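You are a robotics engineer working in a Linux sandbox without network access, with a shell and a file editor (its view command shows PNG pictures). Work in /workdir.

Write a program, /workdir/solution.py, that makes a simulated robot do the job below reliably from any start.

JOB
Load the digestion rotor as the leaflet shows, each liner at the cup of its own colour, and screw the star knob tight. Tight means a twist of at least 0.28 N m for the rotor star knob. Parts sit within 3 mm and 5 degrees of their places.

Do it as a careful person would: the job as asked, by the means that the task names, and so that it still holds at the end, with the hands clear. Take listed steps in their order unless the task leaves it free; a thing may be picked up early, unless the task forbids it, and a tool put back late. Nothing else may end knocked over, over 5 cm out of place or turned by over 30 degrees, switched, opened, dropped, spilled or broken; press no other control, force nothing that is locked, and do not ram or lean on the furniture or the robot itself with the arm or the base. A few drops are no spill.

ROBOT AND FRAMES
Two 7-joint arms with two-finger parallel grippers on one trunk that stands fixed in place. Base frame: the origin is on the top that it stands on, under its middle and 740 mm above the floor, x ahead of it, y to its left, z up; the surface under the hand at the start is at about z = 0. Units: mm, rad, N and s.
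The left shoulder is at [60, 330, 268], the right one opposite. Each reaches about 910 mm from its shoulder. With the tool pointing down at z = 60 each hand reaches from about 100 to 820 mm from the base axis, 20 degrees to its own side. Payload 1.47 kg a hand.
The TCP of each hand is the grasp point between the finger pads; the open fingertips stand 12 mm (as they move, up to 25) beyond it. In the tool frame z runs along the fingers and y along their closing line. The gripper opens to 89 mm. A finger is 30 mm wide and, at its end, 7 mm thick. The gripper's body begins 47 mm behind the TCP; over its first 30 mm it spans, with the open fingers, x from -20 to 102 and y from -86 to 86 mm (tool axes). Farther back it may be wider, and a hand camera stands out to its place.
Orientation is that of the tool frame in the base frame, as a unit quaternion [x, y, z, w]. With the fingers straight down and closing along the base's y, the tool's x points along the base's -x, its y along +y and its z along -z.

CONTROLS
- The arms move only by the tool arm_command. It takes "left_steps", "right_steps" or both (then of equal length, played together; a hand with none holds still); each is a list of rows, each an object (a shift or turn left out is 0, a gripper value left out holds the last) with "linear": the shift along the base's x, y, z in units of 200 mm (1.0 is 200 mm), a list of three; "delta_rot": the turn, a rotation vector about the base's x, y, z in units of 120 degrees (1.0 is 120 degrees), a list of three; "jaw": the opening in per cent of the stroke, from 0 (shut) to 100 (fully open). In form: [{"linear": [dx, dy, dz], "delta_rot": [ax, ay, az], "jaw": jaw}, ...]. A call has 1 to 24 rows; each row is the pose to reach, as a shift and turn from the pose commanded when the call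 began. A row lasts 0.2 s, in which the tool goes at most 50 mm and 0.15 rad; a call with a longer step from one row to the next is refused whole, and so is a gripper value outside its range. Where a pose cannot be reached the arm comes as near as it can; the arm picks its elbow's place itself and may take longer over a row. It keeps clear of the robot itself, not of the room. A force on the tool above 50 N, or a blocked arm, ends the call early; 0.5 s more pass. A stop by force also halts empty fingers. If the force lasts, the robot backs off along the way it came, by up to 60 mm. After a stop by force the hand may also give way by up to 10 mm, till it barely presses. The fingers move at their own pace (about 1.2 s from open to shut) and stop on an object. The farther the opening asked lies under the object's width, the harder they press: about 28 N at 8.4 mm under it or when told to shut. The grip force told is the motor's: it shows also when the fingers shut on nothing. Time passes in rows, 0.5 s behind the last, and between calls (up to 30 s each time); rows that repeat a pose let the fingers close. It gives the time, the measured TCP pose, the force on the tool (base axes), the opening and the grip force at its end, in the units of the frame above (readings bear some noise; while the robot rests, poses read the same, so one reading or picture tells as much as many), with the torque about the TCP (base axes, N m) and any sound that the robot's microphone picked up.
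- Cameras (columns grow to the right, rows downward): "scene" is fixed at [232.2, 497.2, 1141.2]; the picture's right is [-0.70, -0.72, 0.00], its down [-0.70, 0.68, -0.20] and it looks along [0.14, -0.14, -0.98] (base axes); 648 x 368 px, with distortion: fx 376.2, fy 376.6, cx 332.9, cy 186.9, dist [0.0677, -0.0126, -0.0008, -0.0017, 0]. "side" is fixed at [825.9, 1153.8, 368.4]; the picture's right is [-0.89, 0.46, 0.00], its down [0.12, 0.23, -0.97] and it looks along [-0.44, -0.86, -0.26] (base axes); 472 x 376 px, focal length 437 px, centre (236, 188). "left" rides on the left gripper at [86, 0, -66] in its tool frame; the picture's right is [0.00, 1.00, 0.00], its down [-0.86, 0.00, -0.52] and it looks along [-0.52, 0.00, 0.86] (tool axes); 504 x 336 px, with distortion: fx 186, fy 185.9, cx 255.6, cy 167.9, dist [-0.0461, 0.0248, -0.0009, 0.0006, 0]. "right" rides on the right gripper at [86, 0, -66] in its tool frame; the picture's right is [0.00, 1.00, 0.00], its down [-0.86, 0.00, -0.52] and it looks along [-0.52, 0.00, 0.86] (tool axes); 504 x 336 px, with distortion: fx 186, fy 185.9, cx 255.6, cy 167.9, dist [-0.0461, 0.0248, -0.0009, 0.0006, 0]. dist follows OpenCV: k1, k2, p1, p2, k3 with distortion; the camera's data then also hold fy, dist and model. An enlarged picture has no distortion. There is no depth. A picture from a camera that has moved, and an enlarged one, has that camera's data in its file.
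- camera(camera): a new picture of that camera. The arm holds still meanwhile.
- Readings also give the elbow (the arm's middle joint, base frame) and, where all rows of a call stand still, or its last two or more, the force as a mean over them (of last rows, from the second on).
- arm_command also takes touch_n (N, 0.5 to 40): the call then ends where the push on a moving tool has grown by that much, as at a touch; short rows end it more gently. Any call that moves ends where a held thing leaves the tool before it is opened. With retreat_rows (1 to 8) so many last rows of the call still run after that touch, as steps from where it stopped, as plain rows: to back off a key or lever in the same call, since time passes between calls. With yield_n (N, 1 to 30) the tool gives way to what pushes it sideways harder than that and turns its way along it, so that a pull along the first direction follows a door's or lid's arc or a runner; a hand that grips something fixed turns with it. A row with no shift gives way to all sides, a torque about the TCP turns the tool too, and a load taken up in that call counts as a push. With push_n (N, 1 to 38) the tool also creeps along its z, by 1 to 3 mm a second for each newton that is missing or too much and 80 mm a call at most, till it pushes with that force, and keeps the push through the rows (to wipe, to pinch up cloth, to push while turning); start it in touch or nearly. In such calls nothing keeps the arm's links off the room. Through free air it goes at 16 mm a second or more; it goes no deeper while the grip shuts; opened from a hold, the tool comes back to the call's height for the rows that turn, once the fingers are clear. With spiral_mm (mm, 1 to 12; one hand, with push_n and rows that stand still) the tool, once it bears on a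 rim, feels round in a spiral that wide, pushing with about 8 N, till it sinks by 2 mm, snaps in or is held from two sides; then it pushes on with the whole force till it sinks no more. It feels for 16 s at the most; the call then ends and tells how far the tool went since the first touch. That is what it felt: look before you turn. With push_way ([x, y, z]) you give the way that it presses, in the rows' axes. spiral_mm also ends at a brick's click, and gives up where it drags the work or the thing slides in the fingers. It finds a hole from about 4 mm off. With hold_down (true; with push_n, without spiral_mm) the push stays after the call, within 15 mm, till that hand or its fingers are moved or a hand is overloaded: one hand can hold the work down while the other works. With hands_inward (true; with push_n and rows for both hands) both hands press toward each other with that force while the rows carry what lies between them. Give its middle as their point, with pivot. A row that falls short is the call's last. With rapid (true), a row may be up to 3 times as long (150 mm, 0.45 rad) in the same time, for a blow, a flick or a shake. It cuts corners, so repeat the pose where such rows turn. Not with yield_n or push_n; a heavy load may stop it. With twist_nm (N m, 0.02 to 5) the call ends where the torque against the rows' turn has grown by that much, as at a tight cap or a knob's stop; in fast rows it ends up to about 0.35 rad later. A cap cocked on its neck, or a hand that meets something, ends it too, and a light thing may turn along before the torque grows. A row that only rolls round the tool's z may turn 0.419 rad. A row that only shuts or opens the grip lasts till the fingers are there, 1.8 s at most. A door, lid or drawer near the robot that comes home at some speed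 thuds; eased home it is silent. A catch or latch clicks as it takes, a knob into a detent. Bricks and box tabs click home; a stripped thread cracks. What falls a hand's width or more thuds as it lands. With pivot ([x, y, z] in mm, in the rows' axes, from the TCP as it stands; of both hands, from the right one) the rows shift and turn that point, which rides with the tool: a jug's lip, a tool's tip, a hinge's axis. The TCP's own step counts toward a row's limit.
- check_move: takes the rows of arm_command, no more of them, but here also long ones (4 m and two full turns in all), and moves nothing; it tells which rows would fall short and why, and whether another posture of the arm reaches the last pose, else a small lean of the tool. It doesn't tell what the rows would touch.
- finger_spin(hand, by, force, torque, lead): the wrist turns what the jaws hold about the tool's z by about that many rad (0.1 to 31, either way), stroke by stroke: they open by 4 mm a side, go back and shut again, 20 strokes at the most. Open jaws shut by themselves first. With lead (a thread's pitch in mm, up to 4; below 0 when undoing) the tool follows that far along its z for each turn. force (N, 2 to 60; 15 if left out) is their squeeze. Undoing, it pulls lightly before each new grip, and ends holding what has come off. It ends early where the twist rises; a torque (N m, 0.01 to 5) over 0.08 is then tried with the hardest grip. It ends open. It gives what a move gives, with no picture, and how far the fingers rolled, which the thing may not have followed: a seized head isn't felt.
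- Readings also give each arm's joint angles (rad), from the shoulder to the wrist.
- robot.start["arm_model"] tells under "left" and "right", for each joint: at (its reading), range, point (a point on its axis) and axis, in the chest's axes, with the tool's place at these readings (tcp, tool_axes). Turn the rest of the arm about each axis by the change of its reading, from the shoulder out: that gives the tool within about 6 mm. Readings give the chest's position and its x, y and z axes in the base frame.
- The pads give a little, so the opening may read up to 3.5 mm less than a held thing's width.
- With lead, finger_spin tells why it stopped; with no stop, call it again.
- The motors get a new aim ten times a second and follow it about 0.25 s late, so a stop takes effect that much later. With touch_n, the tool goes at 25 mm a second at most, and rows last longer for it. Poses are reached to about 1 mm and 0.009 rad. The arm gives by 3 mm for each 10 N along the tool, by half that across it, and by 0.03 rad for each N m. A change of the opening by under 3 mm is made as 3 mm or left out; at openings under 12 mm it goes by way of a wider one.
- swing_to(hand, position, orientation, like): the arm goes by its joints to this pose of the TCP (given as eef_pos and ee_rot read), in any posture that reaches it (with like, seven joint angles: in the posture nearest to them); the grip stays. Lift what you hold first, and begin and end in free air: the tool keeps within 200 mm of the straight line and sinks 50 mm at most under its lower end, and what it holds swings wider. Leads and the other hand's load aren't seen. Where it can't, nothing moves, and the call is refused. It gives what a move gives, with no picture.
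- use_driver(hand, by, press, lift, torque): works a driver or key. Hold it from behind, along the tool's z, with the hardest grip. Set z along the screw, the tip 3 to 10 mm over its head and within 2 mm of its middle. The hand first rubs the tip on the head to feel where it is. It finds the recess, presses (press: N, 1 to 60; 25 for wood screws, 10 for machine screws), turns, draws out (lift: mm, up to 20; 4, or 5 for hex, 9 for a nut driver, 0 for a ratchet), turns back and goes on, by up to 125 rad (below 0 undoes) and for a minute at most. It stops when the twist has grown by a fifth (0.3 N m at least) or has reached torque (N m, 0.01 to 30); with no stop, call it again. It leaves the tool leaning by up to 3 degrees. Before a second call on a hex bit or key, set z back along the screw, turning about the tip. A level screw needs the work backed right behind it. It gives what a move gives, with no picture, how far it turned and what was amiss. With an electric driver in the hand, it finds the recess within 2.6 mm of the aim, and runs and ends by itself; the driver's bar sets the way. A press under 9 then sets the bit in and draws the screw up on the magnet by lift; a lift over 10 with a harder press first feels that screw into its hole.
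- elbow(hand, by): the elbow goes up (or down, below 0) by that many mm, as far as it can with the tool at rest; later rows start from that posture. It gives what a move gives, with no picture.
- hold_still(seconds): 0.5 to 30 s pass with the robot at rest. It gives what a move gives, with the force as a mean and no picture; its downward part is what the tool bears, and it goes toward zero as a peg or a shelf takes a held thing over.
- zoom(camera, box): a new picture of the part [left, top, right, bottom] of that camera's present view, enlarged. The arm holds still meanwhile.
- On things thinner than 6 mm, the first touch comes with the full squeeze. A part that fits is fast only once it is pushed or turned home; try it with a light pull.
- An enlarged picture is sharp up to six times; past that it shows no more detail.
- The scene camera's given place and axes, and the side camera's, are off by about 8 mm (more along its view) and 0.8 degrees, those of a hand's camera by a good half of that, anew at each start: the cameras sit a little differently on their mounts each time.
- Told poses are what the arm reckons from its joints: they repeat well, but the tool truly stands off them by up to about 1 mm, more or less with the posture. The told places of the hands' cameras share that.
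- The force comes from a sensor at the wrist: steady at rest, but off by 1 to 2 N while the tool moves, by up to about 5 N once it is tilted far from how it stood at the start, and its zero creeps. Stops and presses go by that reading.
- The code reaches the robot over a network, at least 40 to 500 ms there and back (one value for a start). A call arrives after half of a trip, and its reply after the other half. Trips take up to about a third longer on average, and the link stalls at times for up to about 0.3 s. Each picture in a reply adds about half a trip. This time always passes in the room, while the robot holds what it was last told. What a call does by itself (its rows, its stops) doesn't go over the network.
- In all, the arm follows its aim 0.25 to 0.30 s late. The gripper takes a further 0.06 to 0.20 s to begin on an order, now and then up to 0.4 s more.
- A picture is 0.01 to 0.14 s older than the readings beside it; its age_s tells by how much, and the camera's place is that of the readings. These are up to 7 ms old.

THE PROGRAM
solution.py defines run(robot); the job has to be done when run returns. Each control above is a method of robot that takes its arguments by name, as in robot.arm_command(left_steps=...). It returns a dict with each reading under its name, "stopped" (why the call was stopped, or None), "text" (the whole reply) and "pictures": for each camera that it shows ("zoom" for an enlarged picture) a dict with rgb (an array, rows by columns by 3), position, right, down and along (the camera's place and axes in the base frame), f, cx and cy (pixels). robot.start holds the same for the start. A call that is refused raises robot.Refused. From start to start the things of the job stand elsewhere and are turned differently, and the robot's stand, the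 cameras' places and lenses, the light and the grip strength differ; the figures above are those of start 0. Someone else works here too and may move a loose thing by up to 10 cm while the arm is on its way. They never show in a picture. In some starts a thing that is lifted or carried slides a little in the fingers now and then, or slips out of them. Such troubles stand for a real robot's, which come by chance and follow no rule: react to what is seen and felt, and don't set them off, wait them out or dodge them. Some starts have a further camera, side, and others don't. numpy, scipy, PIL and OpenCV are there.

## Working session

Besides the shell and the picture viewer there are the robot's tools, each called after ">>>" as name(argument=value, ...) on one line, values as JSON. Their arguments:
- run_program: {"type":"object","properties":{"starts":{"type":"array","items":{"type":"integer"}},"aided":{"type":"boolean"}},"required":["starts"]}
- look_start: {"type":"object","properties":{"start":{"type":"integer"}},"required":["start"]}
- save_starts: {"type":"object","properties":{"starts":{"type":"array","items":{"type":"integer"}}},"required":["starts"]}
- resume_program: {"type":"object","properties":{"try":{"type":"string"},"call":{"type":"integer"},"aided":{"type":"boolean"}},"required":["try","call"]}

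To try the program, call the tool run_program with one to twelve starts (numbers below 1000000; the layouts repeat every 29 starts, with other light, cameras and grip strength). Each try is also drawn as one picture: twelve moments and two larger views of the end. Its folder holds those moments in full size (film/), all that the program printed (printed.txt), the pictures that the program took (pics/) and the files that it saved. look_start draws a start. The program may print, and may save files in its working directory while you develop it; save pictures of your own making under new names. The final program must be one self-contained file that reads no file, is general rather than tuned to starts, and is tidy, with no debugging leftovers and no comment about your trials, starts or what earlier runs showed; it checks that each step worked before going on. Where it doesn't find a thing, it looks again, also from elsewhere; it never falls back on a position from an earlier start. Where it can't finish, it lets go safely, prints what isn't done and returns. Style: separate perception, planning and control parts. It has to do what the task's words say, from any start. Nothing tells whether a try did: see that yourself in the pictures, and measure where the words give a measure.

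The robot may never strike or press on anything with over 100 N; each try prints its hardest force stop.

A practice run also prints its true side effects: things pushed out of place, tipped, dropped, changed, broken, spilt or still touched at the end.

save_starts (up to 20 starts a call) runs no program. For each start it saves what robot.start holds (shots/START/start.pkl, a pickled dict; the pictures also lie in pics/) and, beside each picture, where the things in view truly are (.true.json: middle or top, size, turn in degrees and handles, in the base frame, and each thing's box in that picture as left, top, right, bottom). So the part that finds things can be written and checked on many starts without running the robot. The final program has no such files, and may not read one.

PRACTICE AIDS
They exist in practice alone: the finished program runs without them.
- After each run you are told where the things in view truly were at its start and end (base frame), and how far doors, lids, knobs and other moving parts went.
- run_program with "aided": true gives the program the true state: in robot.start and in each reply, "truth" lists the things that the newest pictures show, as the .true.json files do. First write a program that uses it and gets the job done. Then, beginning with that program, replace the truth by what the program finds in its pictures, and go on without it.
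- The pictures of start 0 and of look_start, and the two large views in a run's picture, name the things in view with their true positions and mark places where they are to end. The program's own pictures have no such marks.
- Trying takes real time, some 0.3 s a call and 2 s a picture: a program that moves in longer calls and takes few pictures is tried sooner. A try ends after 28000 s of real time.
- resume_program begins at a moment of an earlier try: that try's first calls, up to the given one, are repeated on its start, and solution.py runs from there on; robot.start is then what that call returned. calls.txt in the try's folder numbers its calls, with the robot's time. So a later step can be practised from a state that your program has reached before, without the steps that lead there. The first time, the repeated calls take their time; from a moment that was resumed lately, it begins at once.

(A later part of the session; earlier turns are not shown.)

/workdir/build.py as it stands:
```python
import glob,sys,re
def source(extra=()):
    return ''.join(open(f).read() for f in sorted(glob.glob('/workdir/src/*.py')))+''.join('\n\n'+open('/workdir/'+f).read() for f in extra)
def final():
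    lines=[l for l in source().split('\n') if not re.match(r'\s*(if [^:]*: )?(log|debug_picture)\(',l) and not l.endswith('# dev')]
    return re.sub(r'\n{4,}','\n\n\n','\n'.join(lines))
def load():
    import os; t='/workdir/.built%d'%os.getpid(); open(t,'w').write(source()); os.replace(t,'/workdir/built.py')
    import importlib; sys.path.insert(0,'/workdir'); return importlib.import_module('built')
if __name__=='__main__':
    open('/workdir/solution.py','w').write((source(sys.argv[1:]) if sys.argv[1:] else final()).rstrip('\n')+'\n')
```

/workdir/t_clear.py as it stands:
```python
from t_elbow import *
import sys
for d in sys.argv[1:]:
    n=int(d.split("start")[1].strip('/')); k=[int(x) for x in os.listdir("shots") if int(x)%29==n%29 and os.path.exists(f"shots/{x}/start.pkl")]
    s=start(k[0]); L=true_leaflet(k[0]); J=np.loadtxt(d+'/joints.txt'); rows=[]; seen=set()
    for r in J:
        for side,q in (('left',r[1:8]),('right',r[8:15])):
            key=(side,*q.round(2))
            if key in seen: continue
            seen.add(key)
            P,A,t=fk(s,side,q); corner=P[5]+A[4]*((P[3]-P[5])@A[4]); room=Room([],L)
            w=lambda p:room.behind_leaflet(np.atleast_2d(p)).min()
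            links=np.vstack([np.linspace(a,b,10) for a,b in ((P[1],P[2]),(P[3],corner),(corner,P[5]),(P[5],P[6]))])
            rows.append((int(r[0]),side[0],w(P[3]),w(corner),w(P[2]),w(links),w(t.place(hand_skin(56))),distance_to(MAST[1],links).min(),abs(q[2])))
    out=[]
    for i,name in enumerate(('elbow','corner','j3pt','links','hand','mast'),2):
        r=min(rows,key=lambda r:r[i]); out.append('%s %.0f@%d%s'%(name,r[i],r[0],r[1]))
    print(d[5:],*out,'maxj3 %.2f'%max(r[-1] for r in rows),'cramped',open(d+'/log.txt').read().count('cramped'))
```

```bash
cd /workdir && python3 build.py && awk 'length>120' solution.py; python3 lint.py; wc -l solution.py; sed -n 1,480p solution.py
```

```text
unused []
undefined []
2597 solution.py
"""Load the digestion rotor: sleeves, liners, lids, clamping cross, then the star knob.

The file has five parts: the things and their sizes, perception, planning, control, and the job.
Lengths are in mm, angles in rad, forces in N; places are in the robot's base frame.
"""
import itertools
from collections import Counter
from contextlib import contextmanager, suppress
from copy import copy
from dataclasses import dataclass, replace
from functools import lru_cache

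import cv2
import numpy as np
from scipy.optimize import linear_sum_assignment, minimize
from scipy.spatial.transform import Rotation

# ======================================================================================
# The things and their sizes
# ======================================================================================

UP = np.array([0.0, 0.0, 1.0])
HUES = {"red": 2.0, "yellow": 46.0, "green": 140.0, "blue": 220.0}

PLATE_RADIUS, PLATE_TOP = 90.3, 12.0
CUP_CIRCLE, CUP_OUTER, CUP_INNER, CUP_TOP = 56.15, 26.6, 22.2, 35.9
POST_RADIUS, POST_TOP = 14.0, 121.5
SPINDLE_RADIUS, SPINDLE_TIP, SPINDLE_TOP = 5.0, 4.1, 167.2
THREAD_LENGTH, THREAD_PITCH = 8.8, 1.5
LEAFLET_WIDTH, LEAFLET_LENGTH, LEAFLET_LEAN = 420.0, 300.0, np.radians(30)
WALL_BEHIND_LEAFLET, WALL_LEFT_OF_LEAFLET = 200.0, 1080.0   # the bench stands in a corner


def turn(angle):
    """The rotation matrix of a turn about the vertical."""
    c, s = np.cos(angle), np.sin(angle)
    return np.array([[c, -s, 0.0], [s, c, 0.0], [0.0, 0.0, 1.0]])


def spin(vector):
    """The rotation matrix of a rotation vector."""
    return Rotation.from_rotvec(vector).as_matrix()


def unit(vector):
    return vector / np.linalg.norm(vector, axis=-1, keepdims=True)


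def turn_between(a, b):
    """The smallest rotation that takes one unit vector to another."""
    axis = np.cross(a, b)
    if np.linalg.norm(axis) < 1e-9:
        axis = np.cross(a, np.roll(a, 1) + 0.1) * 1e-9
    return spin(unit(axis) * np.arctan2(np.linalg.norm(axis), np.dot(a, b)))


def heading(vector):
    return np.arctan2(vector[..., 1], vector[..., 0])


def toward(angle):
    """Level unit vectors with these headings."""
    return np.stack([np.cos(angle), np.sin(angle), np.zeros_like(angle)], axis=-1)


def wrap(angle, period=2 * np.pi):
    return (angle + period / 2) % period - period / 2


def level_distance(a, b):
    return np.linalg.norm((np.asarray(a) - b)[..., :2], axis=-1)


@dataclass(frozen=True, eq=False)
class Pose:
    """A place and an orientation. A thing's own origin is the middle of its underside."""
    p: np.ndarray
    R: np.ndarray

    @staticmethod
    def standing(x, y, z=0.0, yaw=0.0):
        return Pose(np.array([x, y, z], float), turn(yaw))

    def __matmul__(self, other):
        return Pose(self.p + self.R @ other.p, self.R @ other.R)

    def inverse(self):
        return Pose(-self.R.T @ self.p, self.R.T)

    def place(self, points):
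        return np.asarray(points) @ self.R.T + self.p

    def shifted(self, shift):
        return Pose(self.p + shift, self.R)

    def raised(self, height):
        return self.shifted(height * UP)

    def is_near(self, other, distance, angle):
        return np.linalg.norm(self.p - other.p) < distance and np.trace(self.R.T @ other.R) > 1 + 2 * np.cos(angle)

    @property
    def yaw(self):
        return heading(self.R[:, 0])

    @property
    def tilt(self):
        return np.arccos(np.clip(self.R[2, 2], -1, 1))


def stacked(poses):
    """The places and the orientations of poses, as two arrays."""
    return np.array([pose.p for pose in poses]), np.array([pose.R for pose in poses])


@dataclass(frozen=True, eq=False)
class Kind:
    """What all things of one kind share."""
    name: str
    solids: tuple        # upright cylinders: x, y, radius, bottom, top
    period: float = 0.0  # the turn after which it looks the same; 0 for a round thing

    @property
    def height(self):
        return max(solid[4] for solid in self.solids)

    @property
    def long(self):
        """Whether it is a tube, which topples more easily than it rights itself."""
        return self.height > 2 * self.radius

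    @property
    def small(self):
        """Whether it fits between the open fingers whichever way it lies."""
        return max(self.height, 2 * self.radius) < 50

    @property
    def radius(self):
        return max(np.hypot(solid[0], solid[1]) + solid[2] for solid in self.solids)


def ring_of(count, distance, radius, bottom, top):
    """Equal cylinders spaced evenly round the middle."""
    return tuple((x, y, radius, bottom, top) for x, y, _ in distance * toward(np.arange(count) * 2 * np.pi / count))


SLEEVE = Kind("sleeve", ((0, 0, 20.0, 0, 84.0),))
LINER = Kind("liner", ((0, 0, 16.0, 0, 104.0),))
LID = Kind("lid", ((0, 0, 12.5, 0, 8.0), (0, 0, 18.0, 8.0, 13.0), (0, 0, 9.0, 13.0, 28.0)))
CROSS = Kind("cross", ((0, 0, 24.0, 0, 30.0),) + ring_of(4, CUP_CIRCLE, 19.0, 0, 10) + ring_of(4, 31.0, 11.0, 0, 10),
             period=np.pi / 2)
KNOB = Kind("knob", ((0, 0, 10.0, 0, 8.0), (0, 0, 18.5, 8.0, 21.0)) + ring_of(5, 13.4, 8.5, 8.0, 21.0),
            period=2 * np.pi / 5)
ROTOR = Kind("rotor", ((0, 0, PLATE_RADIUS, 0, PLATE_TOP), (0, 0, POST_RADIUS, 0, POST_TOP),
                       (0, 0, SPINDLE_RADIUS, 0, SPINDLE_TOP)) + ring_of(4, CUP_CIRCLE, CUP_OUTER, 0, CUP_TOP),
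             period=np.pi / 2)
KIT = {SLEEVE: 4, LINER: 4, LID: 4, CROSS: 1, KNOB: 1}


@dataclass(eq=False)
class Thing:
    kind: Kind
    pose: Pose
    colour: str = None
    score: float = 0.0

    @property
    def top(self):
        return self.pose.place(self.kind.height * UP)

    @property
    def middle(self):
        return self.pose.place(self.kind.height / 2 * UP)

    @property
    def lowest(self):
        """The height of its lowest point."""
        return min(self.pose.place([x, y, z])[2] - radius * np.sin(self.pose.tilt)
                   for x, y, radius, *ends in self.kind.solids for z in ends)

    @property
    def upright(self):
        return self.pose.tilt < 0.06

    @property
    def stands(self):
        """Whether it stands upright on the table."""
        return self.upright and abs(self.pose.p[2]) < 3.0

    @property
    def toppled(self):
        return self.pose.tilt > 0.6

    @property
    def ball(self):
        """The middle and radius of a ball round the thing."""
        bottom = min(solid[3] for solid in self.kind.solids)
        half = (self.kind.height - bottom) / 2
        return self.pose.place((bottom + half) * UP), np.hypot(half, self.kind.radius)

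    def shifted(self, shift):
        return replace(self, pose=self.pose.shifted(shift))

    def turned(self, rotation):
        """The thing turned about its middle."""
        middle = self.middle
        return replace(self, pose=Pose(middle + rotation @ (self.pose.p - middle), rotation @ self.pose.R))

    def tipped(self, tilt):
        """The thing tipped on or back about its middle, to this tilt."""
        return self.turned(spin((tilt - self.pose.tilt) * toward(heading(self.pose.R[:, 2]) + np.pi / 2)))

    def facing(self, direction):
        """A sleeve is the same at both ends: this takes the end toward a direction as its top."""
        if self.kind is SLEEVE and self.pose.R[:, 2] @ direction < 0:
            return self.turned(spin(np.pi * self.pose.R[:, 1]))
        return self


def best_scoring(things):
    return max(things, key=lambda thing: thing.score)


def arc(radius, z, count, centre=(0.0, 0.0), middle=0.0, span=2 * np.pi):
    """Points and tangents along a level arc."""
    angles = middle + ((np.arange(count) + 0.5) / count - 0.5) * span
    return radius * toward(angles) + [centre[0], centre[1], z], toward(angles + np.pi / 2)


def thing_skin(thing, scale=1.0):
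    """Points on a thing's solids, or on a larger copy of it."""
    points = np.vstack([arc(radius, z, 12, (x, y))[0] for x, y, radius, bottom, top in thing.kind.solids
                        for z in np.linspace(bottom, top, int((top - bottom) / 25) + 2)])
    return thing.middle + scale * (thing.pose.place(points) - thing.middle)


def distance_to(thing, points):
    """The distance of points from a thing; below 0 inside it."""
    local = (points - thing.pose.p) @ thing.pose.R
    distance = np.full(points.shape[:-1], np.inf)
    for x, y, radius, bottom, top in thing.kind.solids:
        aside = np.hypot(local[..., 0] - x, local[..., 1] - y) - radius
        above = np.maximum(bottom - local[..., 2], local[..., 2] - top)
        outside = np.hypot(np.maximum(aside, 0), np.maximum(above, 0))
        distance = np.minimum(distance, outside + np.minimum(np.maximum(aside, above), 0))
    return distance


def carried(frame, things):
    """Things with poses in some frame, now in the frame that this one is given in."""
    return [replace(thing, pose=frame @ thing.pose) for thing in things]


# ======================================================================================
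# Perception
# ======================================================================================

class Picture:
    """A picture with its camera. `mount` is that camera's correction (turn, shift), shared by its pictures."""

    def __init__(self, shot, mount=None):
        self.rgb = shot["rgb"]
        self.size = np.array(self.rgb.shape[1::-1])
        self.mount = np.zeros(6) if mount is None else mount
        u, _, v = np.linalg.svd(np.column_stack([shot["right"], shot["down"], shot["along"]]))
        self.told = Pose(np.asarray(shot["position"], float), u @ v)
        self.focal = np.array([shot["f"], shot.get("fy", shot["f"])])
        self.centre = np.array([shot["cx"], shot["cy"]]) - 0.5
        self.dist = shot.get("dist")
        self._maps = {}

    @property
    def pose(self):
        return self.told @ Pose(self.mount[3:], spin(self.mount[:3]))

    def project(self, points):
        """Pixel places of points; what lies behind or far beside the camera lands outside the picture."""
        pose = self.pose
        local = (points - pose.p) @ pose.R
        ray = local[..., :2] / np.maximum(local[..., 2:], 1e-3)
        if self.dist is not None:
            k1, k2, p1, p2, k3 = self.dist
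            x, y = ray[..., 0], ray[..., 1]
            r2 = np.minimum(x * x + y * y, 3.0)
            gain = 1 + r2 * (k1 + r2 * (k2 + r2 * k3))
            ray = np.stack([x * gain + 2 * p1 * x * y + p2 * (r2 + 2 * x * x),
                            y * gain + 2 * p2 * x * y + p1 * (r2 + 2 * y * y)], axis=-1)
        return np.clip(ray * self.focal + self.centre, -3e4, 3e4)

    def inside(self, pixels, border=1.0):
        return np.all((pixels >= border) & (pixels <= self.size - 1 - border), axis=-1)

    def scale(self, point):
        """Pixels per mm at a point."""
        pose = self.pose
        return self.focal[0] / max((point - pose.p) @ pose.R[:, 2], 1.0)

    def smooth(self, sigma):
        """The picture, blurred by about sigma pixels, on a logarithmic scale."""
        key = "smooth", round(np.log2(max(sigma, 0.7)) * 2)
        if key not in self._maps:
            blurred = cv2.GaussianBlur(self.rgb.astype(np.float32), (0, 0), 2 ** (key[1] / 2))
            self._maps[key] = np.log(blurred + 20)
        return self._maps[key]

    def edge_directions(self, sigma):
        """Per pixel, cosine and sine of twice the edge normal's angle, fading where there is only grain."""
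        key = "edges", round(np.log2(max(sigma, 0.7)) * 2)
        if key not in self._maps:
            image = self.smooth(sigma)
            gx, gy = cv2.Scharr(image, -1, 1, 0) / 32, cv2.Scharr(image, -1, 0, 1) / 32
            xx, yy, xy = (gx * gx).sum(2), (gy * gy).sum(2), (gx * gy).sum(2)
            grain = max(6 * np.quantile((xx + yy)[::4, ::4], 0.35), (0.02 / 2 ** (key[1] / 2)) ** 2)
            self._maps[key] = np.dstack([xx - yy, 2 * xy]) / (xx + yy + grain)[..., None]
        return self._maps[key]

    def colour(self, points):
        """The median colour at these points, or None if most of them are out of view."""
        pixels = self.project(points)
        seen = self.inside(pixels)
        return np.median(sample(self.rgb, pixels[seen]), axis=0) if seen.mean() >= 0.5 else None


def sample(image, pixels):
    """Interpolated values of an image at pixel places of any shape; 0 outside."""
    flat = pixels.reshape(-1, 2).astype(np.float32)
    padded = np.concatenate([flat, np.zeros((512 - len(flat) % 512, 2), np.float32)]).reshape(-1, 512, 2)
    values = cv2.remap(image, padded, None, cv2.INTER_LINEAR)
    return values.reshape(-1, *image.shape[2:])[:len(flat)].reshape(pixels.shape[:-1] + image.shape[2:])


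def hue_and_saturation(rgb):
    hsv = cv2.cvtColor(np.asarray(rgb, np.float32).reshape(1, -1, 3) / 255, cv2.COLOR_RGB2HSV)
    hsv = hsv.reshape(np.shape(rgb))
    return hsv[..., 0], hsv[..., 1]


def hue_gaps(hue):
    """How far a hue lies from each of the four marking colours, in degrees."""
    return np.abs(wrap(np.asarray(hue)[..., None] - np.array(list(HUES.values())), 360.0))


# ---- The leaflet and the rotor, from afar ---------------------------------------------

LEAFLET_STEP = 12.0
LEAFLET_PRINT = (  # the dark patches of its face: across, up, half width, half height, darkness
    (-150, 172, 43, 24, 1.0), (-150, 205, 8, 25, 0.7), (-52, 170, 42, 22, 0.4), (-52, 205, 33, 26, 0.8),
    (50, 170, 40, 22, 0.4), (50, 205, 30, 26, 0.35), (152, 170, 37, 22, 0.4), (152, 205, 28, 26, 0.25),
    (-152, 42, 37, 30, 0.4), (-152, 88, 30, 14, 0.9), (-52, 22, 52, 16, 0.45), (-52, 76, 19, 15, 1.2),
    (52, 48, 46, 28, 1.0), (52, 85, 36, 34, 1.0), (152, 68, 45, 45, 1.1), (-70, 288, 135, 11, 0.5),
    (-17, 128, 12, 10, 1.0))


def leaflet_pattern():
    """Sample places across and up the leaflet's face, and how light it is at each."""
    across = np.arange(-LEAFLET_WIDTH / 2, LEAFLET_WIDTH / 2 - 1, LEAFLET_STEP) + LEAFLET_STEP / 2
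    up = np.arange(0, LEAFLET_LENGTH - 1, LEAFLET_STEP) + LEAFLET_STEP / 2
    light = np.zeros((len(up), len(across)))
    for u, v, half_u, half_v, darkness in LEAFLET_PRINT:
        reach = np.hypot((across[None] - u) / (half_u + 3), (up[:, None] - v) / (half_v + 3))
        light = np.minimum(light, -darkness * np.clip((1.15 - reach) / 0.4, 0, 1))
    return across, up, light


def leaflet_face(pose, across, up):
    """Points on the face of a leaflet whose x runs along its foot and whose y points to the wall."""
    slope = np.array([0.0, np.sin(LEAFLET_LEAN), np.cos(LEAFLET_LEAN)])
    return pose.place(up[:, None, None] * slope + across[None, :, None] * np.array([1.0, 0.0, 0.0]))


def leaflet_likeness(pictures, points, patterns, windows):
    """Evidence for each pattern (a column, with its window) in each set of face points (a row)."""
    total = 0.0
    for picture in pictures:
        pixels = picture.project(points)
        seen = picture.inside(pixels).astype(np.float32)
        sigma = 4 * picture.focal[0] / max(picture.pose.p[2] - 100, 200)
        light = sample(picture.smooth(sigma)[..., 1].copy(), pixels) * seen
        count = np.maximum(seen @ windows, 1.0)
        light_sum, pattern_sum = light @ windows, seen @ patterns
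        joint = light @ patterns - light_sum * pattern_sum / count
        light_spread = light ** 2 @ windows - light_sum ** 2 / count + count * 0.01
        pattern_spread = seen @ patterns ** 2 - pattern_sum ** 2 / count + 1.0
        total = total + np.maximum(joint, 0) ** 2 / (light_spread * pattern_spread) * count / windows.sum(0)
    return total


def refine_leaflet(pictures, guess):
    across, up, light = leaflet_pattern()
    pattern = light.reshape(-1, 1)

    def moved(x):
        return Pose(guess.p + [x[0], x[1], 0], turn(x[2] / 200) @ guess.R)

    def cost(x):
        points = leaflet_face(moved(x), across, up).reshape(1, -1, 3)
        return -leaflet_likeness(pictures, points, pattern, np.ones_like(pattern)).item()

    best = minimize(cost, np.zeros(3), method="Nelder-Mead",
                    options={"initial_simplex": np.vstack([np.zeros(3), 8 * np.eye(3)]), "xatol": 0.5, "fatol": 1e-3})
    return moved(best.x), -best.fun


def find_leaflet(pictures):
    """The pose of the leaflet's foot and the evidence for it, searched all over the table."""
    across, up, light = leaflet_pattern()
    strip = np.arange(-900, 901, LEAFLET_STEP)
    shifts = len(strip) - len(across) + 1
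    patterns, windows = np.zeros((2, len(up), len(strip), shifts), np.float32)
    for i in range(shifts):
        patterns[:, i:i + len(across), i], windows[:, i:i + len(across), i] = light, 1
    patterns, windows = patterns.reshape(-1, shifts), windows.reshape(-1, shifts)
    distances = np.arange(100, 850, 18.0)
    found = []
    for yaw in np.radians(np.arange(-180, 1, 6.0)):
        feet = [Pose(distance * turn(yaw)[:, 1], turn(yaw)) for distance in distances]
        points = np.array([leaflet_face(foot, strip, up).reshape(-1, 3) for foot in feet], np.float32)
        evidence = leaflet_likeness(pictures, points, patterns, windows)
        i, j = np.unravel_index(evidence.argmax(), evidence.shape)
        found.append((evidence[i, j], feet[i].shifted((strip[j] - across[0]) * feet[i].R[:, 0])))
    found.sort(key=lambda item: -item[0])
    return max((refine_leaflet(pictures, pose) for _, pose in found[:4]), key=lambda item: item[1])


def table_grid(centre, reach, step, height):
    axis = np.arange(-reach, reach + step / 2, step)
    x, y = np.meshgrid(centre[0] + axis, centre[1] + axis)
    return np.dstack([x, y, np.full_like(x, height)])


def ring_kernel(step, *rings):
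    """A filter that adds up the weighted means over rings, each given as (inner, outer, weight)."""
    half = int(max(ring[1] for ring in rings) / step) + 1
    radius = np.hypot(*np.mgrid[-half:half + 1, -half:half + 1]) * step
    kernel = np.zeros_like(radius)
    for inner, outer, weight in rings:
        cover = np.clip(np.minimum(radius - inner if inner else step, outer - radius) / step + 0.5, 0, 1)
        kernel += weight * cover / cover.sum()
    return kernel.astype(np.float32)


def find_rotor(picture, centre, reach):
    """The rotor, by its four coloured cups: its pose, their colours in turn, and a score up to 1."""
    step = 3.0 if reach > 150 else 1.5
    grid = table_grid(centre, reach + PLATE_RADIUS, step, CUP_TOP - 4)
    hue, saturation = hue_and_saturation(sample(picture.rgb, picture.project(grid)))
    members = np.clip((saturation[..., None] - 0.22) / 0.2, 0, 1) * np.clip(2 - hue_gaps(hue) / [12, 10, 30, 20], 0, 1)
    kernel = ring_kernel(step, (CUP_INNER - 1, CUP_OUTER, 1.0), (0, 9, -0.5), (36, 42, -1.0))
    rings = cv2.filter2D(members.astype(np.float32), -1, kernel)
    any_ring = np.maximum(rings.max(2), 0)
    best = (-1.0,)
    for yaw in np.radians(np.arange(0, 90, step)):
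        offsets = np.rint(CUP_CIRCLE / step * toward(yaw + np.arange(4) * np.pi / 2)[:, :2]).astype(int)
        total = sum(np.roll(any_ring, (-dy, -dx), (0, 1)) for dx, dy in offsets)
        row, column = np.unravel_index(total.argmax(), total.shape)
        if total[row, column] > best[0]:
            best = total[row, column], yaw, row, column, offsets
    _, yaw, row, column, offsets = best
    match = rings[(row + offsets[:, 1]) % len(rings), (column + offsets[:, 0]) % len(rings)]
    cups, colours = linear_sum_assignment(-match)
    pose = Pose.standing(*grid[row, column, :2], yaw=yaw)
    return pose, [list(HUES)[i] for i in colours], match[cups, colours].mean()


# ---- Outlines, and their fit to a picture ---------------------------------------------

def uprights(feet, bottom, top, count):
    """Points and tangents along upright lines."""
    points = (feet[:, None] + np.linspace(bottom, top, count)[:, None] * UP).reshape(-1, 3)
    return points, np.tile(UP, (len(points), 1))


def flanks(radius, bottom, top, count, eye):
    """Points and tangents along the two silhouette lines of an upright cylinder."""
    aside = np.arccos(min(radius / max(np.hypot(eye[0], eye[1]), 1e-6), 1.0))
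    return uprights(radius * toward(heading(eye) + np.array([aside, -aside])), bottom, top, count)


def lobes(radius, depth, z, count):
    """Points and tangents round a five-lobed outline."""
```

```bash
cd /workdir && python3 t_clear.py runs/065_start* 2>&1 | tail -30
```

```text
065_start289 elbow 215@1r corner 212@1r j3pt 217@1r links 90@170l hand 15@284l mast 150@216l maxj3 0.79 cramped 1
065_start290 elbow 204@1r corner 204@1r j3pt 209@1r links 115@85l hand 30@85l mast 195@154l maxj3 0.73 cramped 1
065_start294 elbow 213@1r corner 212@1r j3pt 212@1r links 125@61l hand 25@106l mast 112@221l maxj3 0.71 cramped 1
065_start295 elbow 140@103r corner 126@100r j3pt 135@100r links 88@164l hand 19@231l mast 136@46l maxj3 0.69 cramped 7
065_start296 elbow 461@1r corner 434@262l j3pt 507@1r links 39@1r hand -16@1r mast 146@283l maxj3 1.03 cramped 2
065_start298 elbow 236@1r corner 232@1r j3pt 233@1r links 137@285l hand 23@285l mast 73@376l maxj3 0.84 cramped 1
065_start299 elbow 188@535r corner 211@535r j3pt 159@535r links 131@196l hand 23@196l mast 111@374l maxj3 2.18 cramped 5
065_start300 elbow 453@1l corner 403@395r j3pt 429@1l links 86@182r hand 18@185r mast 67@424r maxj3 0.67 cramped 11
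065_start302 elbow 221@2r corner 217@2r j3pt 217@2r links 152@5r hand 33@210l mast 85@351l maxj3 0.65 cramped 3
065_start303 elbow 218@1r corner 215@1r j3pt 222@1r links 119@91l hand 29@88l mast 130@159l maxj3 0.86 cramped 1
065_start304 elbow 219@1l corner 220@1l j3pt 222@1l links 98@138r hand 16@253r mast 154@118r maxj3 0.81 cramped 1
065_start308 elbow 198@436r corner 191@436r j3pt 181@437r links 115@467r hand 27@106l mast 149@371r maxj3 0.73 cramped 3
```

```bash
cd /workdir && sed -n 480,960p solution.py
```

```text
    """Points and tangents round a five-lobed outline."""
    angles = np.arange(count) * 2 * np.pi / count
    radii = (radius + depth * np.cos(5 * angles))[:, None]
    tangents = radii * toward(angles + np.pi / 2) - 5 * depth * np.sin(5 * angles)[:, None] * toward(angles)
    return radii * toward(angles) + z * UP, tangents / np.linalg.norm(tangents, axis=1, keepdims=True)


RIMS = {SLEEVE: ((20.0, 84, 50), (17.5, 84, 50), (20.0, 0, 36), (17.5, 0, 36)),   # radius, height, points
        LINER: ((16.0, 104, 46), (13.6, 104, 46), (16.0, 100.4, 24), (16.0, 85.4, 30), (15.6, 0, 36)),
        LID: ((17.6, 13, 50), (18.0, 8.5, 40), (9.0, 13, 32), (7.5, 28, 26), (11.3, 0, 36), (12.6, 8, 20))}
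FLANKS = {SLEEVE: ((20.0, 4, 80),),   # radius, bottom, top
          LINER: ((16.0, 6, 99),),
          LID: ((9.0, 14, 25), (12.6, 2.5, 7), (18.0, 9, 12))}


def edges_of(kind, eye):
    """The edges of a thing in its own frame, hidden ones included, for a camera at `eye`."""
    quarters = np.arange(4) * np.pi / 2

    def endwise(z):
        return abs(unit(eye - z * UP)[2])

    if kind in RIMS:
        spacing = (1.5 if kind is LID else 3.0) * (1 + 1.3 * endwise(kind.height / 2) ** 2)
        rims = [arc(radius, z, int(count * min(0.15 + 1.6 * endwise(z), 0.35 + 0.65 * endwise(z))))
                for radius, z, count in RIMS[kind]]
        return rims + [flanks(radius, bottom, top, int((top - bottom) / spacing) + 2, eye)
                       for radius, bottom, top in FLANKS[kind]]
    if kind is CROSS:
        rings = [(angle, CUP_CIRCLE * toward(angle)) for angle in quarters]
        return ([arc(24.0, 30, 48), arc(5.4, 30, 24)] + [arc(9.7, 10, 16, centre) for _, centre in rings]
                + [arc(19.0, 10, 20, centre, angle, 4.6) for angle, centre in rings])
    if kind is KNOB:
        if unit(eye)[2] > 0.5:
            return [lobes(20.2, 1.7, 21.3, 80), lobes(4.9, 0.4, 21.3, 25)]
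        dense, star = 0.4 + 0.6 * endwise(14), lobes(20.2, 1.7, 0, 80)[0]
        aside = wrap(heading(star - eye) - heading(-eye))
        rims = [lobes(20.2, 1.7, z, int(80 * dense)) for z in (8.1, 21.3)]
        rims += [arc(radius, 0, int(3 * radius * dense)) for radius in (6.0, 10.0)]
        sides = [uprights(star[[aside.argmin(), aside.argmax()]], 9, 20, 9), flanks(10.0, 1, 6, 4, eye)]
        return rims + sides * int(endwise(14) < 0.9)
    cups = [(centre, heading(eye - centre)) for centre in CUP_CIRCLE * toward(quarters)]
    return ([arc(PLATE_RADIUS, PLATE_TOP, 60), arc(PLATE_RADIUS, 0, 20, middle=heading(eye), span=2.0),
             arc(SPINDLE_TIP, SPINDLE_TOP, 24)]
            + [arc(CUP_OUTER, PLATE_TOP, 16, centre, facing, 2.6) for centre, facing in cups]
            + [arc(CUP_OUTER, CUP_TOP, 24, centre, facing + np.pi, 3.5) for centre, facing in cups]
            + [arc(CUP_INNER, CUP_TOP, 24, centre, facing, 3.5) for centre, facing in cups])


def hidden(points, eye, things, shrink=0.8):
    """Which points lie behind one of the things, seen from `eye`."""
    blocked = np.zeros(len(points), bool)
    for thing in things:
        back = thing.pose.inverse()
        start = back.place(points)
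        ray = back.place(eye) - start
        rise = np.where(np.abs(ray[:, 2]) < 1e-6, 1e-6, ray[:, 2])
        for x, y, radius, bottom, top in thing.kind.solids:
            ends = (np.array([[bottom + shrink], [top - shrink]]) - start[:, 2]) / rise
            first, last = np.maximum(ends.min(0), 0), np.minimum(ends.max(0), 1)
            offset = start[:, :2] - [x, y]
            nearest = np.clip(-(offset * ray[:, :2]).sum(1) / ((ray[:, :2] ** 2).sum(1) + 1e-9), first, last)
            off_axis = np.linalg.norm(offset + nearest[:, None] * ray[:, :2], axis=1)
            blocked |= (first < last) & (off_axis < radius - shrink)
    return blocked


def outline(picture, thing, others):
    """The edge points and tangents of a thing that the camera can see, in the thing's frame."""
    eye = picture.pose.p
    points, tangents = map(np.vstack, zip(*edges_of(thing.kind, thing.pose.inverse().place(eye))))
    visible = ~hidden(thing.pose.place(points), eye, [thing, *others])
    return points[visible], tangents[visible]


def edge_normals(picture, pose, points, tangents):
    pixels = picture.project(pose.place(points))
    along = picture.project(pose.place(points + 0.2 * tangents)) - pixels
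    along /= np.linalg.norm(along, axis=1, keepdims=True) + 1e-9
    return pixels, np.column_stack([-along[:, 1], along[:, 0]])


def edge_scores(picture, pose, points, tangents, shifts, step):
    """How well the picture's edges follow the given ones, up to 1, for each shift of these."""
    _, normals = edge_normals(picture, pose, points, tangents)
    doubled = np.column_stack([normals[:, 0] ** 2 - normals[:, 1] ** 2, 2 * normals[:, 0] * normals[:, 1]])
    directions = picture.edge_directions(0.5 * step * picture.scale(pose.place(points.mean(0))))
    found = sample(directions, picture.project(pose.place(points)[None] + shifts[:, None]))
    return (found * doubled).sum(2).mean(1)


def outline_scores(picture, thing, others, shifts, step):
    points, tangents = outline(picture, thing, others)
    if len(points) < 20:
        return np.zeros(len(shifts))
    return edge_scores(picture, thing.pose, points, tangents, shifts, step)


def slide_to_fit(picture, thing, others, reach, step, turns=(np.eye(3),), axes=np.eye(3)[:2]):
    """The best place of a thing among shifts along two axes and turns about its middle."""
    steps = np.arange(-round(reach / step), round(reach / step) + 1) * step
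    shifts = np.array(list(itertools.product(steps, steps))) @ axes
    best = replace(thing, score=-1.0)
    for turned in map(thing.turned, turns):
        scores = outline_scores(picture, turned, others, shifts, step)
        if scores.max() > best.score:
            best = replace(turned.shifted(shifts[scores.argmax()]), score=float(scores.max()))
    return best


def settle(picture, thing, others, reach, any_yaw=False):
    """The place of a thing with known height and tilt to about half a mm, from a guess within `reach`."""
    yaws = np.arange(0, thing.kind.period, 0.08) if any_yaw else np.linspace(-0.1, 0.1, 5)
    for step in (3.0, 1.5, 0.5)[int(reach < 10):]:
        turns = [turn(yaw) for yaw in (yaws if thing.kind.period or thing.toppled else [0])]
        thing = slide_to_fit(picture, thing, others, reach, step, turns)
        reach, yaws = step, np.linspace(-0.06, 0.06, 7)
    return thing


def settle_at_any_depth(picture, thing, others, reach, depth):
    """Like settle, for a camera whose distance from the thing is in doubt by `depth`."""
    ray = unit(thing.pose.p - picture.pose.p)
    return best_scoring(settle(picture, thing.shifted(shift * ray), others, reach)
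                        for shift in np.arange(-depth, depth + 1, 3.0))


def nearest_edges(picture, thing, others, width):
    """Outline points, each with the strongest edge within `width` mm of it, its normal, and pixels per mm."""
    points, tangents = outline(picture, thing, others)
    pixels, normals = edge_normals(picture, thing.pose, points, tangents)
    scale = picture.scale(thing.middle)
    half = max(round(width * scale), 2) + 1
    across = np.arange(-half, half + 0.1, 0.5)
    profiles = sample(picture.smooth(0.8), pixels[:, None] + across[None, :, None] * normals[:, None])
    slopes = np.linalg.norm(profiles[:, 2:] - profiles[:, :-2], axis=2)
    peak, rows = slopes[:, 1:-1].argmax(1) + 1, np.arange(len(points))
    before, at, after = slopes[rows, peak - 1], slopes[rows, peak], slopes[rows, peak + 1]
    offsets = across[peak + 1] + 0.25 * (before - after) / np.minimum(before - 2 * at + after, -1e-9)
    good = picture.inside(pixels, half + 1) & (at >= before) & (at >= after) & (at > 0.025)
    return points[good], (pixels + offsets[:, None] * normals)[good], normals[good], scale


def robust_solve(residuals, x, slack, softness, rounds):
    """Gauss-Newton steps on residuals in mm with outliers played down; x is drawn to 0 by its slack."""
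    for _ in range(rounds):
        r = residuals(x)
        if len(r) < 12:
            break
        jacobian = np.column_stack([(residuals(x + delta) - r) / 1e-4 for delta in 1e-4 * np.eye(len(x))])
        weights = 3.0 / (1 + (r / softness) ** 2)
        weighted = jacobian.T * weights
        x = x - np.linalg.solve(weighted @ jacobian + np.diag(slack ** -2), weighted @ r + x / slack ** 2)
    return x


ON_TABLE = np.array([1e-4, 1e-4, 0.3, 20.0, 20.0, 1e-3])   # how far a pose may turn and shift, in its own axes
STANDING = np.array([1e-4, 1e-4, 0.3, 20.0, 20.0, 0.5])
LEANING = np.array([0.02, 0.02, 0.3, 20.0, 20.0, 1.0])
UPRIGHT = np.array([1e-4, 1e-4, 0.3, 20.0, 20.0, 20.0])
SLIDING = np.array([0.01, 0.01, 0.1, 0.2, 20.0, 20.0])
HELD = np.array([0.03, 0.03, 0.3, 20.0, 20.0, 20.0])
FREE = np.array([0.3, 0.3, 0.3, 20.0, 20.0, 20.0])
MOUNT_SLACK = np.array([0.01, 0.01, 0.01, 5.0, 5.0, 10.0])
POSTURE_SLACK = 0.3


def nudged(pose, x):
    return pose @ Pose(x[3:6], spin(x[:3]))


def fit_pose(picture, thing, others, slack, frame=None):
    """The pose of a thing to a fraction of a pixel, from a guess within a mm.

    The slack is given in `frame`, or else in the thing's own.
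    """
    x, frame = np.zeros(6), frame or thing.pose
    within = frame.inverse() @ thing.pose
    slack = slack if thing.kind.period else slack * [1, 1, 1e-3, 1, 1, 1]
    for width in (1.2, 0.8, 0.5, 0.4):
        guess = replace(thing, pose=nudged(frame, x) @ within)
        points, edges, normals, scale = nearest_edges(picture, guess, others, width)

        def residuals(x):
            return ((picture.project((nudged(frame, x) @ within).place(points)) - edges) * normals).sum(1) / scale

        x = robust_solve(residuals, x, slack, max(width / 3, 0.4 / scale), 2)
    thing = replace(thing, pose=nudged(frame, x) @ within)
    return replace(thing, score=float(outline_scores(picture, thing, others, np.zeros((1, 3)), 0.5)[0]))


def fit_mount(sightings, first, riders):
    """Corrects a camera's mount from pictures of one standing thing, each with the thing as it appears in it.

    `riders` are the things on it, in its frame.
    Returns the thing where it truly stands, and the median misfit of its edges in mm.
    """
    pictures = [picture for picture, _ in sightings]
    mount = pictures[0].mount
    matches = [nearest_edges(picture, thing, carried(thing.pose, riders), 0.8) for picture, thing in sightings]
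    slack = np.concatenate([ON_TABLE, MOUNT_SLACK, np.full(3 * len(pictures), POSTURE_SLACK)])
    x = np.zeros(len(slack))

    def poses(x):
        mount[:] = x[6:12]
        return [nudged(first.pose, x).shifted(shift) for shift in x[12:].reshape(-1, 3)]

    def residuals(x):
        return np.concatenate([((picture.project(pose.place(points)) - edges) * normals).sum(1) / scale
                               for picture, pose, (points, edges, normals, scale) in zip(pictures, poses(x), matches)])

    for softness in (20.0, 2.0, 0.5):
        x = robust_solve(residuals, x, slack, softness, 2)
    for width in (0.8, 0.5):
        matches = [nearest_edges(picture, replace(first, pose=pose), carried(pose, riders), width)
                   for picture, pose in zip(pictures, poses(x))]
        x = robust_solve(residuals, x, slack, width / 3, 2)
    misfit = float(np.median(np.abs(residuals(x))))
    return replace(first, pose=nudged(first.pose, x)), misfit


def find_loaded_rotor(picture, rotor, riders, colours):
    """The rotor with these things on it, which may have been shifted and turned since it was last seen."""
    found = settle(picture, rotor, carried(rotor.pose, riders), 15.0)
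    if found.score > 0.45:
        return found
    found = best_scoring([found, settle(picture, rotor, carried(rotor.pose, riders), 120.0, any_yaw=True)])
    votes = np.zeros(4)
    for cup, centre in enumerate(CUP_CIRCLE * toward(np.arange(4) * np.pi / 2)):
        points = found.pose.place(arc((CUP_OUTER + CUP_INNER) / 2, CUP_TOP, 36, centre)[0])
        points = points[~hidden(points, picture.pose.p, carried(found.pose, riders))]
        hue, saturation = hue_and_saturation(sample(picture.rgb, picture.project(np.vstack([points, found.top]))))
        for colour in hue_gaps(hue[saturation > 0.4]).argmin(1):
            votes[(cup - colours.index(list(HUES)[colour])) % 4] += 1
    return replace(found, pose=found.pose @ Pose.standing(0, 0, yaw=votes.argmax() * np.pi / 2))


def find_held(picture, part, tool, others):
    """A held part. It may have slid down between the pads since it was last seen or, more seldom, have turned there."""
    closing = tool.R[:, 1]
    sideways = unit(np.cross(closing, UP))
    pads = Pose(tool.p, np.column_stack([sideways, closing, np.cross(sideways, closing)]))
    expected = max(len(outline(picture, part, others)[0]), 1)

    def slid(part, reach, step):
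        drops, sides = np.arange(-reach, reach + 0.1, step), np.arange(-1.5, 1.6, step)
        shifts = np.array(list(itertools.product([0.0], sides, drops))) @ pads.R.T
        return part.shifted(shifts[outline_scores(picture, part, others, shifts, step).argmax()])

    def merit(found):
        """The score, marked down for a pose that shows fewer edges and so is easier to fit."""
        return 0.35 + (found.score - 0.35) * min(len(outline(picture, found, others)[0]) / expected, 1.0)

    best = fit_pose(picture, slid(part, 2.5, 0.5), others, SLIDING, pads)
    if best.score < 0.8:
        lower = [slid(slid(part.shifted(-drop * pads.R[:, 2]), 6.0, 1.5), 2.0, 0.5) for drop in (8, 20, 32)]
        best = max([best] + [fit_pose(picture, guess, others, SLIDING, pads) for guess in lower], key=merit)
    if best.score < 0.8:
        plane, twists = pads.R.T[[0, 2]], (-0.1, -0.05, 0.0, 0.05, 0.1) if part.kind is CROSS else (0.0,)
        turns = [spin(tilt * closing) @ turn(twist) for tilt in np.linspace(-0.32, 0.32, 13) for twist in twists]
        other = max((slide_to_fit(picture, part.shifted(-10 * UP), others, 18.0, 1.5, [turned], plane)
                     for turned in turns), key=merit)
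        other = max((slide_to_fit(picture, other, others, 2.5, 0.5, [spin(tilt * closing)], plane)
                     for tilt in np.linspace(-0.06, 0.06, 7)), key=merit)
        other = fit_pose(picture, other, others, HELD)
        if merit(other) > merit(best) + 0.07:
            best = other
    return best


def shown_share(picture, thing, others):
    """The share of a thing's outline that is in the picture and behind none of the others."""
    points = outline(picture, thing, others)[0]
    return picture.inside(picture.project(thing.pose.place(points))).sum() / max(len(outline(picture, thing, [])[0]), 1)


def see_through(picture, part, things):
    """How well edges of these things show where the part would hide them, up to 1; if they do, it isn't there."""
    shifts, best = table_grid((0, 0), 1.5, 0.5, 0.0).reshape(-1, 3), 0.0
    for thing in things:
        points, tangents = outline(picture, thing, [other for other in things if other is not thing])
        places = thing.pose.place(points)
        behind = hidden(places, picture.pose.p, [part]) & picture.inside(picture.project(places))
        if behind.sum() >= 16:
            best = max(best, edge_scores(picture, thing.pose, points[behind], tangents[behind], shifts, 0.5).max())
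    return best


# ---- Finding the loose parts ----------------------------------------------------------

DARK_MIDDLES = {  # each part shows a dark disc in a lighter ring: height, disc radius, ring radii, least contrast
    SLEEVE: (84, 15, 17.5, 21, 0.15), LINER: (104, 11, 13.5, 16.5, 0.1), LID: (19, 7, 12.5, 17, 0.2),
    KNOB: (18, 16, 26, 32, 0.25), CROSS: (8, 36, 78, 92, 0.1)}


def band_colour(picture, liner, others):
    """The colour of a liner's band, or None where the picture doesn't show it."""
    eye = picture.pose.p
    near = heading(liner.pose.inverse().place(eye))
    points = liner.pose.place(np.vstack([arc(16.0, z, 7, middle=near, span=1.2)[0] for z in (90, 93, 96)]))
    points = points[~hidden(points, eye, [liner, *others])]
    rgb = picture.colour(points) if len(points) > 10 else None
    if rgb is None:
        return None
    hue, saturation = hue_and_saturation(rgb)
    gaps = hue_gaps(hue)
    return list(HUES)[gaps.argmin()] if saturation > 0.38 and gaps.min() < 25 else None


SURFACES = {  # rings (radius, height) on a part, by their colour
    SLEEVE: {"brown": ((20, 8), (20, 30), (20, 54), (20, 76), (18.7, 0), (18.7, 84))},
    LINER: {"white": ((16, 8), (16, 30), (16, 54), (16, 78), (8, 0)), "band": ((16, 90), (16, 96))},
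    LID: {"white": ((15, 8), (15, 13), (18, 10.5), (12.5, 3), (7, 0)), "black": ((9, 19), (9, 24), (4, 28))},
    KNOB: {"black": ((14, 8), (14, 21), (19, 14)), "brass": ((8, 0), (10, 2.5)),
           "no brass": ((5, 21), (8, 21), (11, 21))},
    CROSS: {"blue": ((15, 30), (15, 0), (24, 20))}}


def surface_shares(picture, thing):
    """For each colour that a part turns to the camera, the share of that surface which shows it."""
    table = np.median(picture.rgb[::8, ::8].mean(2))
    shares = {}
    for name, rings in SURFACES[thing.kind].items():
        points = thing.pose.place(np.vstack([arc(radius, z, 16)[0] for radius, z in rings]))
        rays = unit(points - picture.pose.p)
        facing = distance_to(thing, points + 2.4 * rays) < -1.1
        pixels = picture.project(points[facing & ~hidden(points - 3.0 * rays, picture.pose.p, [thing], -1.0)])
        if picture.inside(pixels).sum() > 3:
            rgb = sample(picture.rgb, pixels[picture.inside(pixels)])
            (hue, saturation), light = hue_and_saturation(rgb), rgb.mean(1) / table
            brass = (25 < hue) & (hue < 60) & (saturation > 0.35)
            right = {"brown": (12 < hue) & (hue < 44) & (saturation > 0.35),
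                     "white": (saturation < 0.25) & (light > 0.85),
                     "band": (hue_gaps(hue) < [14, 9, 25, 20]).any(1) & (saturation > 0.38),
                     "black": light < 0.65,
                     "blue": (170 < hue) & (hue < 250) & (saturation > 0.15) & (light < 0.9),
                     "brass": brass, "no brass": ~brass | (light < 0.5)}
            shares[name] = right[name].mean()
    return shares


def surface_match(picture, thing):
    """The share of a part's surface that has the right colour, for the colour that does worst."""
    return min(surface_shares(picture, thing).values(), default=0.0)


def coloured_like(picture, thing):
    """Whether a thing's surfaces have the colours of its kind."""
    def shade(radius, z):
        rgb = picture.colour(thing.pose.place(arc(radius, z, 24)[0]))
        return (np.nan,) * 3 if rgb is None else (*hue_and_saturation(rgb), rgb.mean() + 5)

    if thing.kind is KNOB and surface_shares(picture, thing).get("no brass", 1.0) < 0.9:
        return False   # its brass hub shows: it lies upside down
    if thing.toppled:
        return surface_match(picture, thing) > 0.5
    if thing.kind is SLEEVE:
        return any(12 < hue < 48 and saturation > 0.3 for hue, saturation, _ in (shade(18.7, 84), shade(15.0, 84)))
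    if thing.kind is LINER:
        _, saturation, light = shade(14.8, 104)
        return saturation < 0.33 and light > 1.1 * shade(10.5, 104)[2] and light > 0.85 * shade(24, 104)[2]
    if thing.kind is LID:
        _, saturation, light = shade(15.0, 13)
        return saturation < 0.33 and light > 1.5 * shade(4.0, 28)[2] and light > 0.8 * shade(26, 0)[2]
    if thing.kind is KNOB:
        _, saturation, light = shade(12.0, 21)
        return saturation < 0.35 and 1.35 * light < shade(33, 10)[2]
    hue, saturation, light = shade(15.0, 30)
    return 170 < hue < 250 and saturation > 0.1 and 1.15 * light < shade(85, 0)[2]


def find_parts(picture, kinds, centre, reach, others, could_stand):
    """Parts of these kinds that stand on the table round `centre`, best first."""
    step, found = 2.5, []
    light = picture.smooth(0.6 * picture.scale(np.array([centre[0], centre[1], 50.0]))).mean(2)
    for kind in kinds:
        height, disc, inner, outer, least = DARK_MIDDLES[kind]
        grid = table_grid(centre, reach + outer, step, height)
        pixels = picture.project(grid)
        contrast = cv2.filter2D(sample(light, np.clip(pixels, 0, picture.size - 1)), -1,
                                ring_kernel(step, (0, disc, -1.0), (inner, outer, 1.0)))
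        peaks = (contrast == cv2.dilate(contrast, np.ones((9, 9)))) & (contrast > least) & picture.inside(pixels, 4)
        spots, strengths = grid[peaks], contrast[peaks]
        plausible = could_stand(spots * [1, 1, 0]) & ~hidden(spots, picture.pose.p, others)
        plausible &= level_distance(spots, centre) <= reach
        for spot in spots[plausible][np.argsort(-strengths[plausible])][:25]:
            part = Thing(kind, Pose.standing(spot[0], spot[1]))
            part = settle(picture, part, others, {CROSS: 21.0, KNOB: 7.5}.get(kind, 4.5), any_yaw=True)
            if part.score > 0.2 and coloured_like(picture, part):
                found.append(part)
    found.sort(key=lambda part: -part.score)
    eye, distinct = picture.pose.p, []
    for part in found:
        if not hidden(part.pose.place([part.kind.height * 0.9 * UP]), eye, distinct, -3.0)[0]:
            distinct.append(replace(part, colour=band_colour(picture, part, others) if part.kind is LINER else None))
    return distinct


# ---- Finding parts that have fallen ---------------------------------------------------

RESTS = {  # how a part may lie on the table: tilt in degrees, height of its middle
    SLEEVE: ((90, 20), (90, 50)), LINER: ((90, 16), (90, 48)), CROSS: ((0, 22), (15, 30)),
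    LID: ((0, 26), (53, 17), (90, 18), (124, 14), (180, 14)), KNOB: ((0, 22), (90, 19), (180, 11))}
PERCHES = tuple(itertools.product(range(0, 181, 30), (40, 90, 140, 185)))   # and on the rotor
TILE = 80.0


def tilted_turns(kind, tilt, step):
    """Orientations with this tilt, between which no point of a part moves by more than a few steps."""
    angle = 2.5 * step / np.hypot(kind.height / 2, kind.radius)
    azimuths = np.linspace(0, 2 * np.pi, int(2 * np.pi * np.sin(tilt) / angle) + 1, endpoint=False)
    twists = np.arange(0, kind.period, angle) if kind is CROSS else [kind.period / 2]
    return [turn(azimuth) @ spin([0.0, tilt, 0.0]) @ turn(twist) for azimuth in azimuths for twist in twists]


def find_fallen(picture, kind, centre, reach, rests, could_lie):
    """Rough poses of a part that lies round `centre` in one of these ways, best first."""
    step = 2.7 if kind.small else 4.0
    shifts = table_grid((0, 0), TILE / 2 - step / 2, step, 0.0).reshape(-1, 3)
    tiles = table_grid(centre, TILE * (reach // TILE), TILE, 0.0).reshape(-1, 3)
    found = []
    for tile, (tilt, height) in itertools.product(tiles[level_distance(tiles, centre) <= reach], rests):
        middle = tile + height * UP
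        free = shifts[picture.inside(picture.project(middle + shifts), 6) & could_lie(middle + shifts)]
        if len(free) == 0 or kind is SLEEVE and tilt > 90 or kind is CROSS and tilt > 60:
            continue
        for R in tilted_turns(kind, np.radians(tilt), step):
            part = Thing(kind, Pose(middle - R @ (kind.height / 2 * UP), R))
            scores = outline_scores(picture, part, [], free, step)
            found.append(replace(part.shifted(free[scores.argmax()]), score=float(scores.max())))
    found.sort(key=lambda part: -part.score)
    found = [replace(part, score=part.score * surface_match(picture, part)) for part in found[:600]]
    hints = []
    for part in sorted(found, key=lambda part: -part.score):
        alike = [hint for hint in hints if np.linalg.norm(hint.middle - part.middle) < 25]
        if part.score > 0.17 and len(alike) < 2 and all(hint.pose.R[:, 2] @ part.pose.R[:, 2] < 0.85 for hint in alike):
            hints.append(part)
    return hints


def credit(part, others):
    """A part's score, less what it loses by reaching into the table or into other things."""
    skin = thing_skin(part)
    depth = max([4.0 - part.lowest] + [-distance_to(other, skin).min() for other in others])
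    return part.score - 0.03 * max(depth - 7.0, 0.0)


def settle_at_rest(picture, part, others):
    """The best fit of a part that rests on the table, in line with where the picture shows it."""
    def on_table(part):
        ray = part.middle - picture.pose.p
        return part.shifted(-part.lowest * ray / ray[2])

    if part.kind.small:   # quite different poses of these look much alike, so all are tried
        guesses = [part.tipped(np.radians(tilt)).turned(turn(yaw))
                   for tilt, _ in RESTS[part.kind] for yaw in np.arange(36) * np.pi / 18]
        part = best_scoring(slide_to_fit(picture, on_table(guess), others, 7.5, 1.5) for guess in guesses)
    elif abs(off_square := wrap(part.pose.tilt, np.pi / 2)) < 0.3:
        part = part.tipped(part.pose.tilt - off_square).facing(UP)
    return settle(picture, on_table(part), others, 4.5)


def settle_fallen(picture, part, others, reach):
    """The pose of a part that may lie any way, on the table or on other things, from a rough guess."""
    eye, across = picture.pose.p, picture.pose.R.T[:2]
    for step in (4.0, 3.0, 2.0, 1.5, 1.0, 0.7)[int(part.kind.small):]:
        angle = 1.5 * step / part.ball[1]
        tilts = -angle, 0, angle
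        twists = tilts if part.kind.period else (0,)
        turns = [spin(part.pose.R @ vector) for vector in itertools.product(tilts, tilts, twists)]
        guesses = [part.shifted(depth * unit(part.middle - eye)) for depth in (-5 * step, 0, 5 * step)]
        part = max((slide_to_fit(picture, guess, others, reach, step, turns, across) for guess in guesses),
                   key=lambda found: credit(found, others))
        reach = step
    free = fit_pose(picture, part, others, FREE)
    lying = settle_at_rest(picture, free, others)
    as_good = credit(lying, others) > credit(free, others) - 0.07 and shown_share(picture, lying, others) > 0.4
    part = lying if as_good else free
    return replace(part.facing(UP), score=credit(part, others))
```

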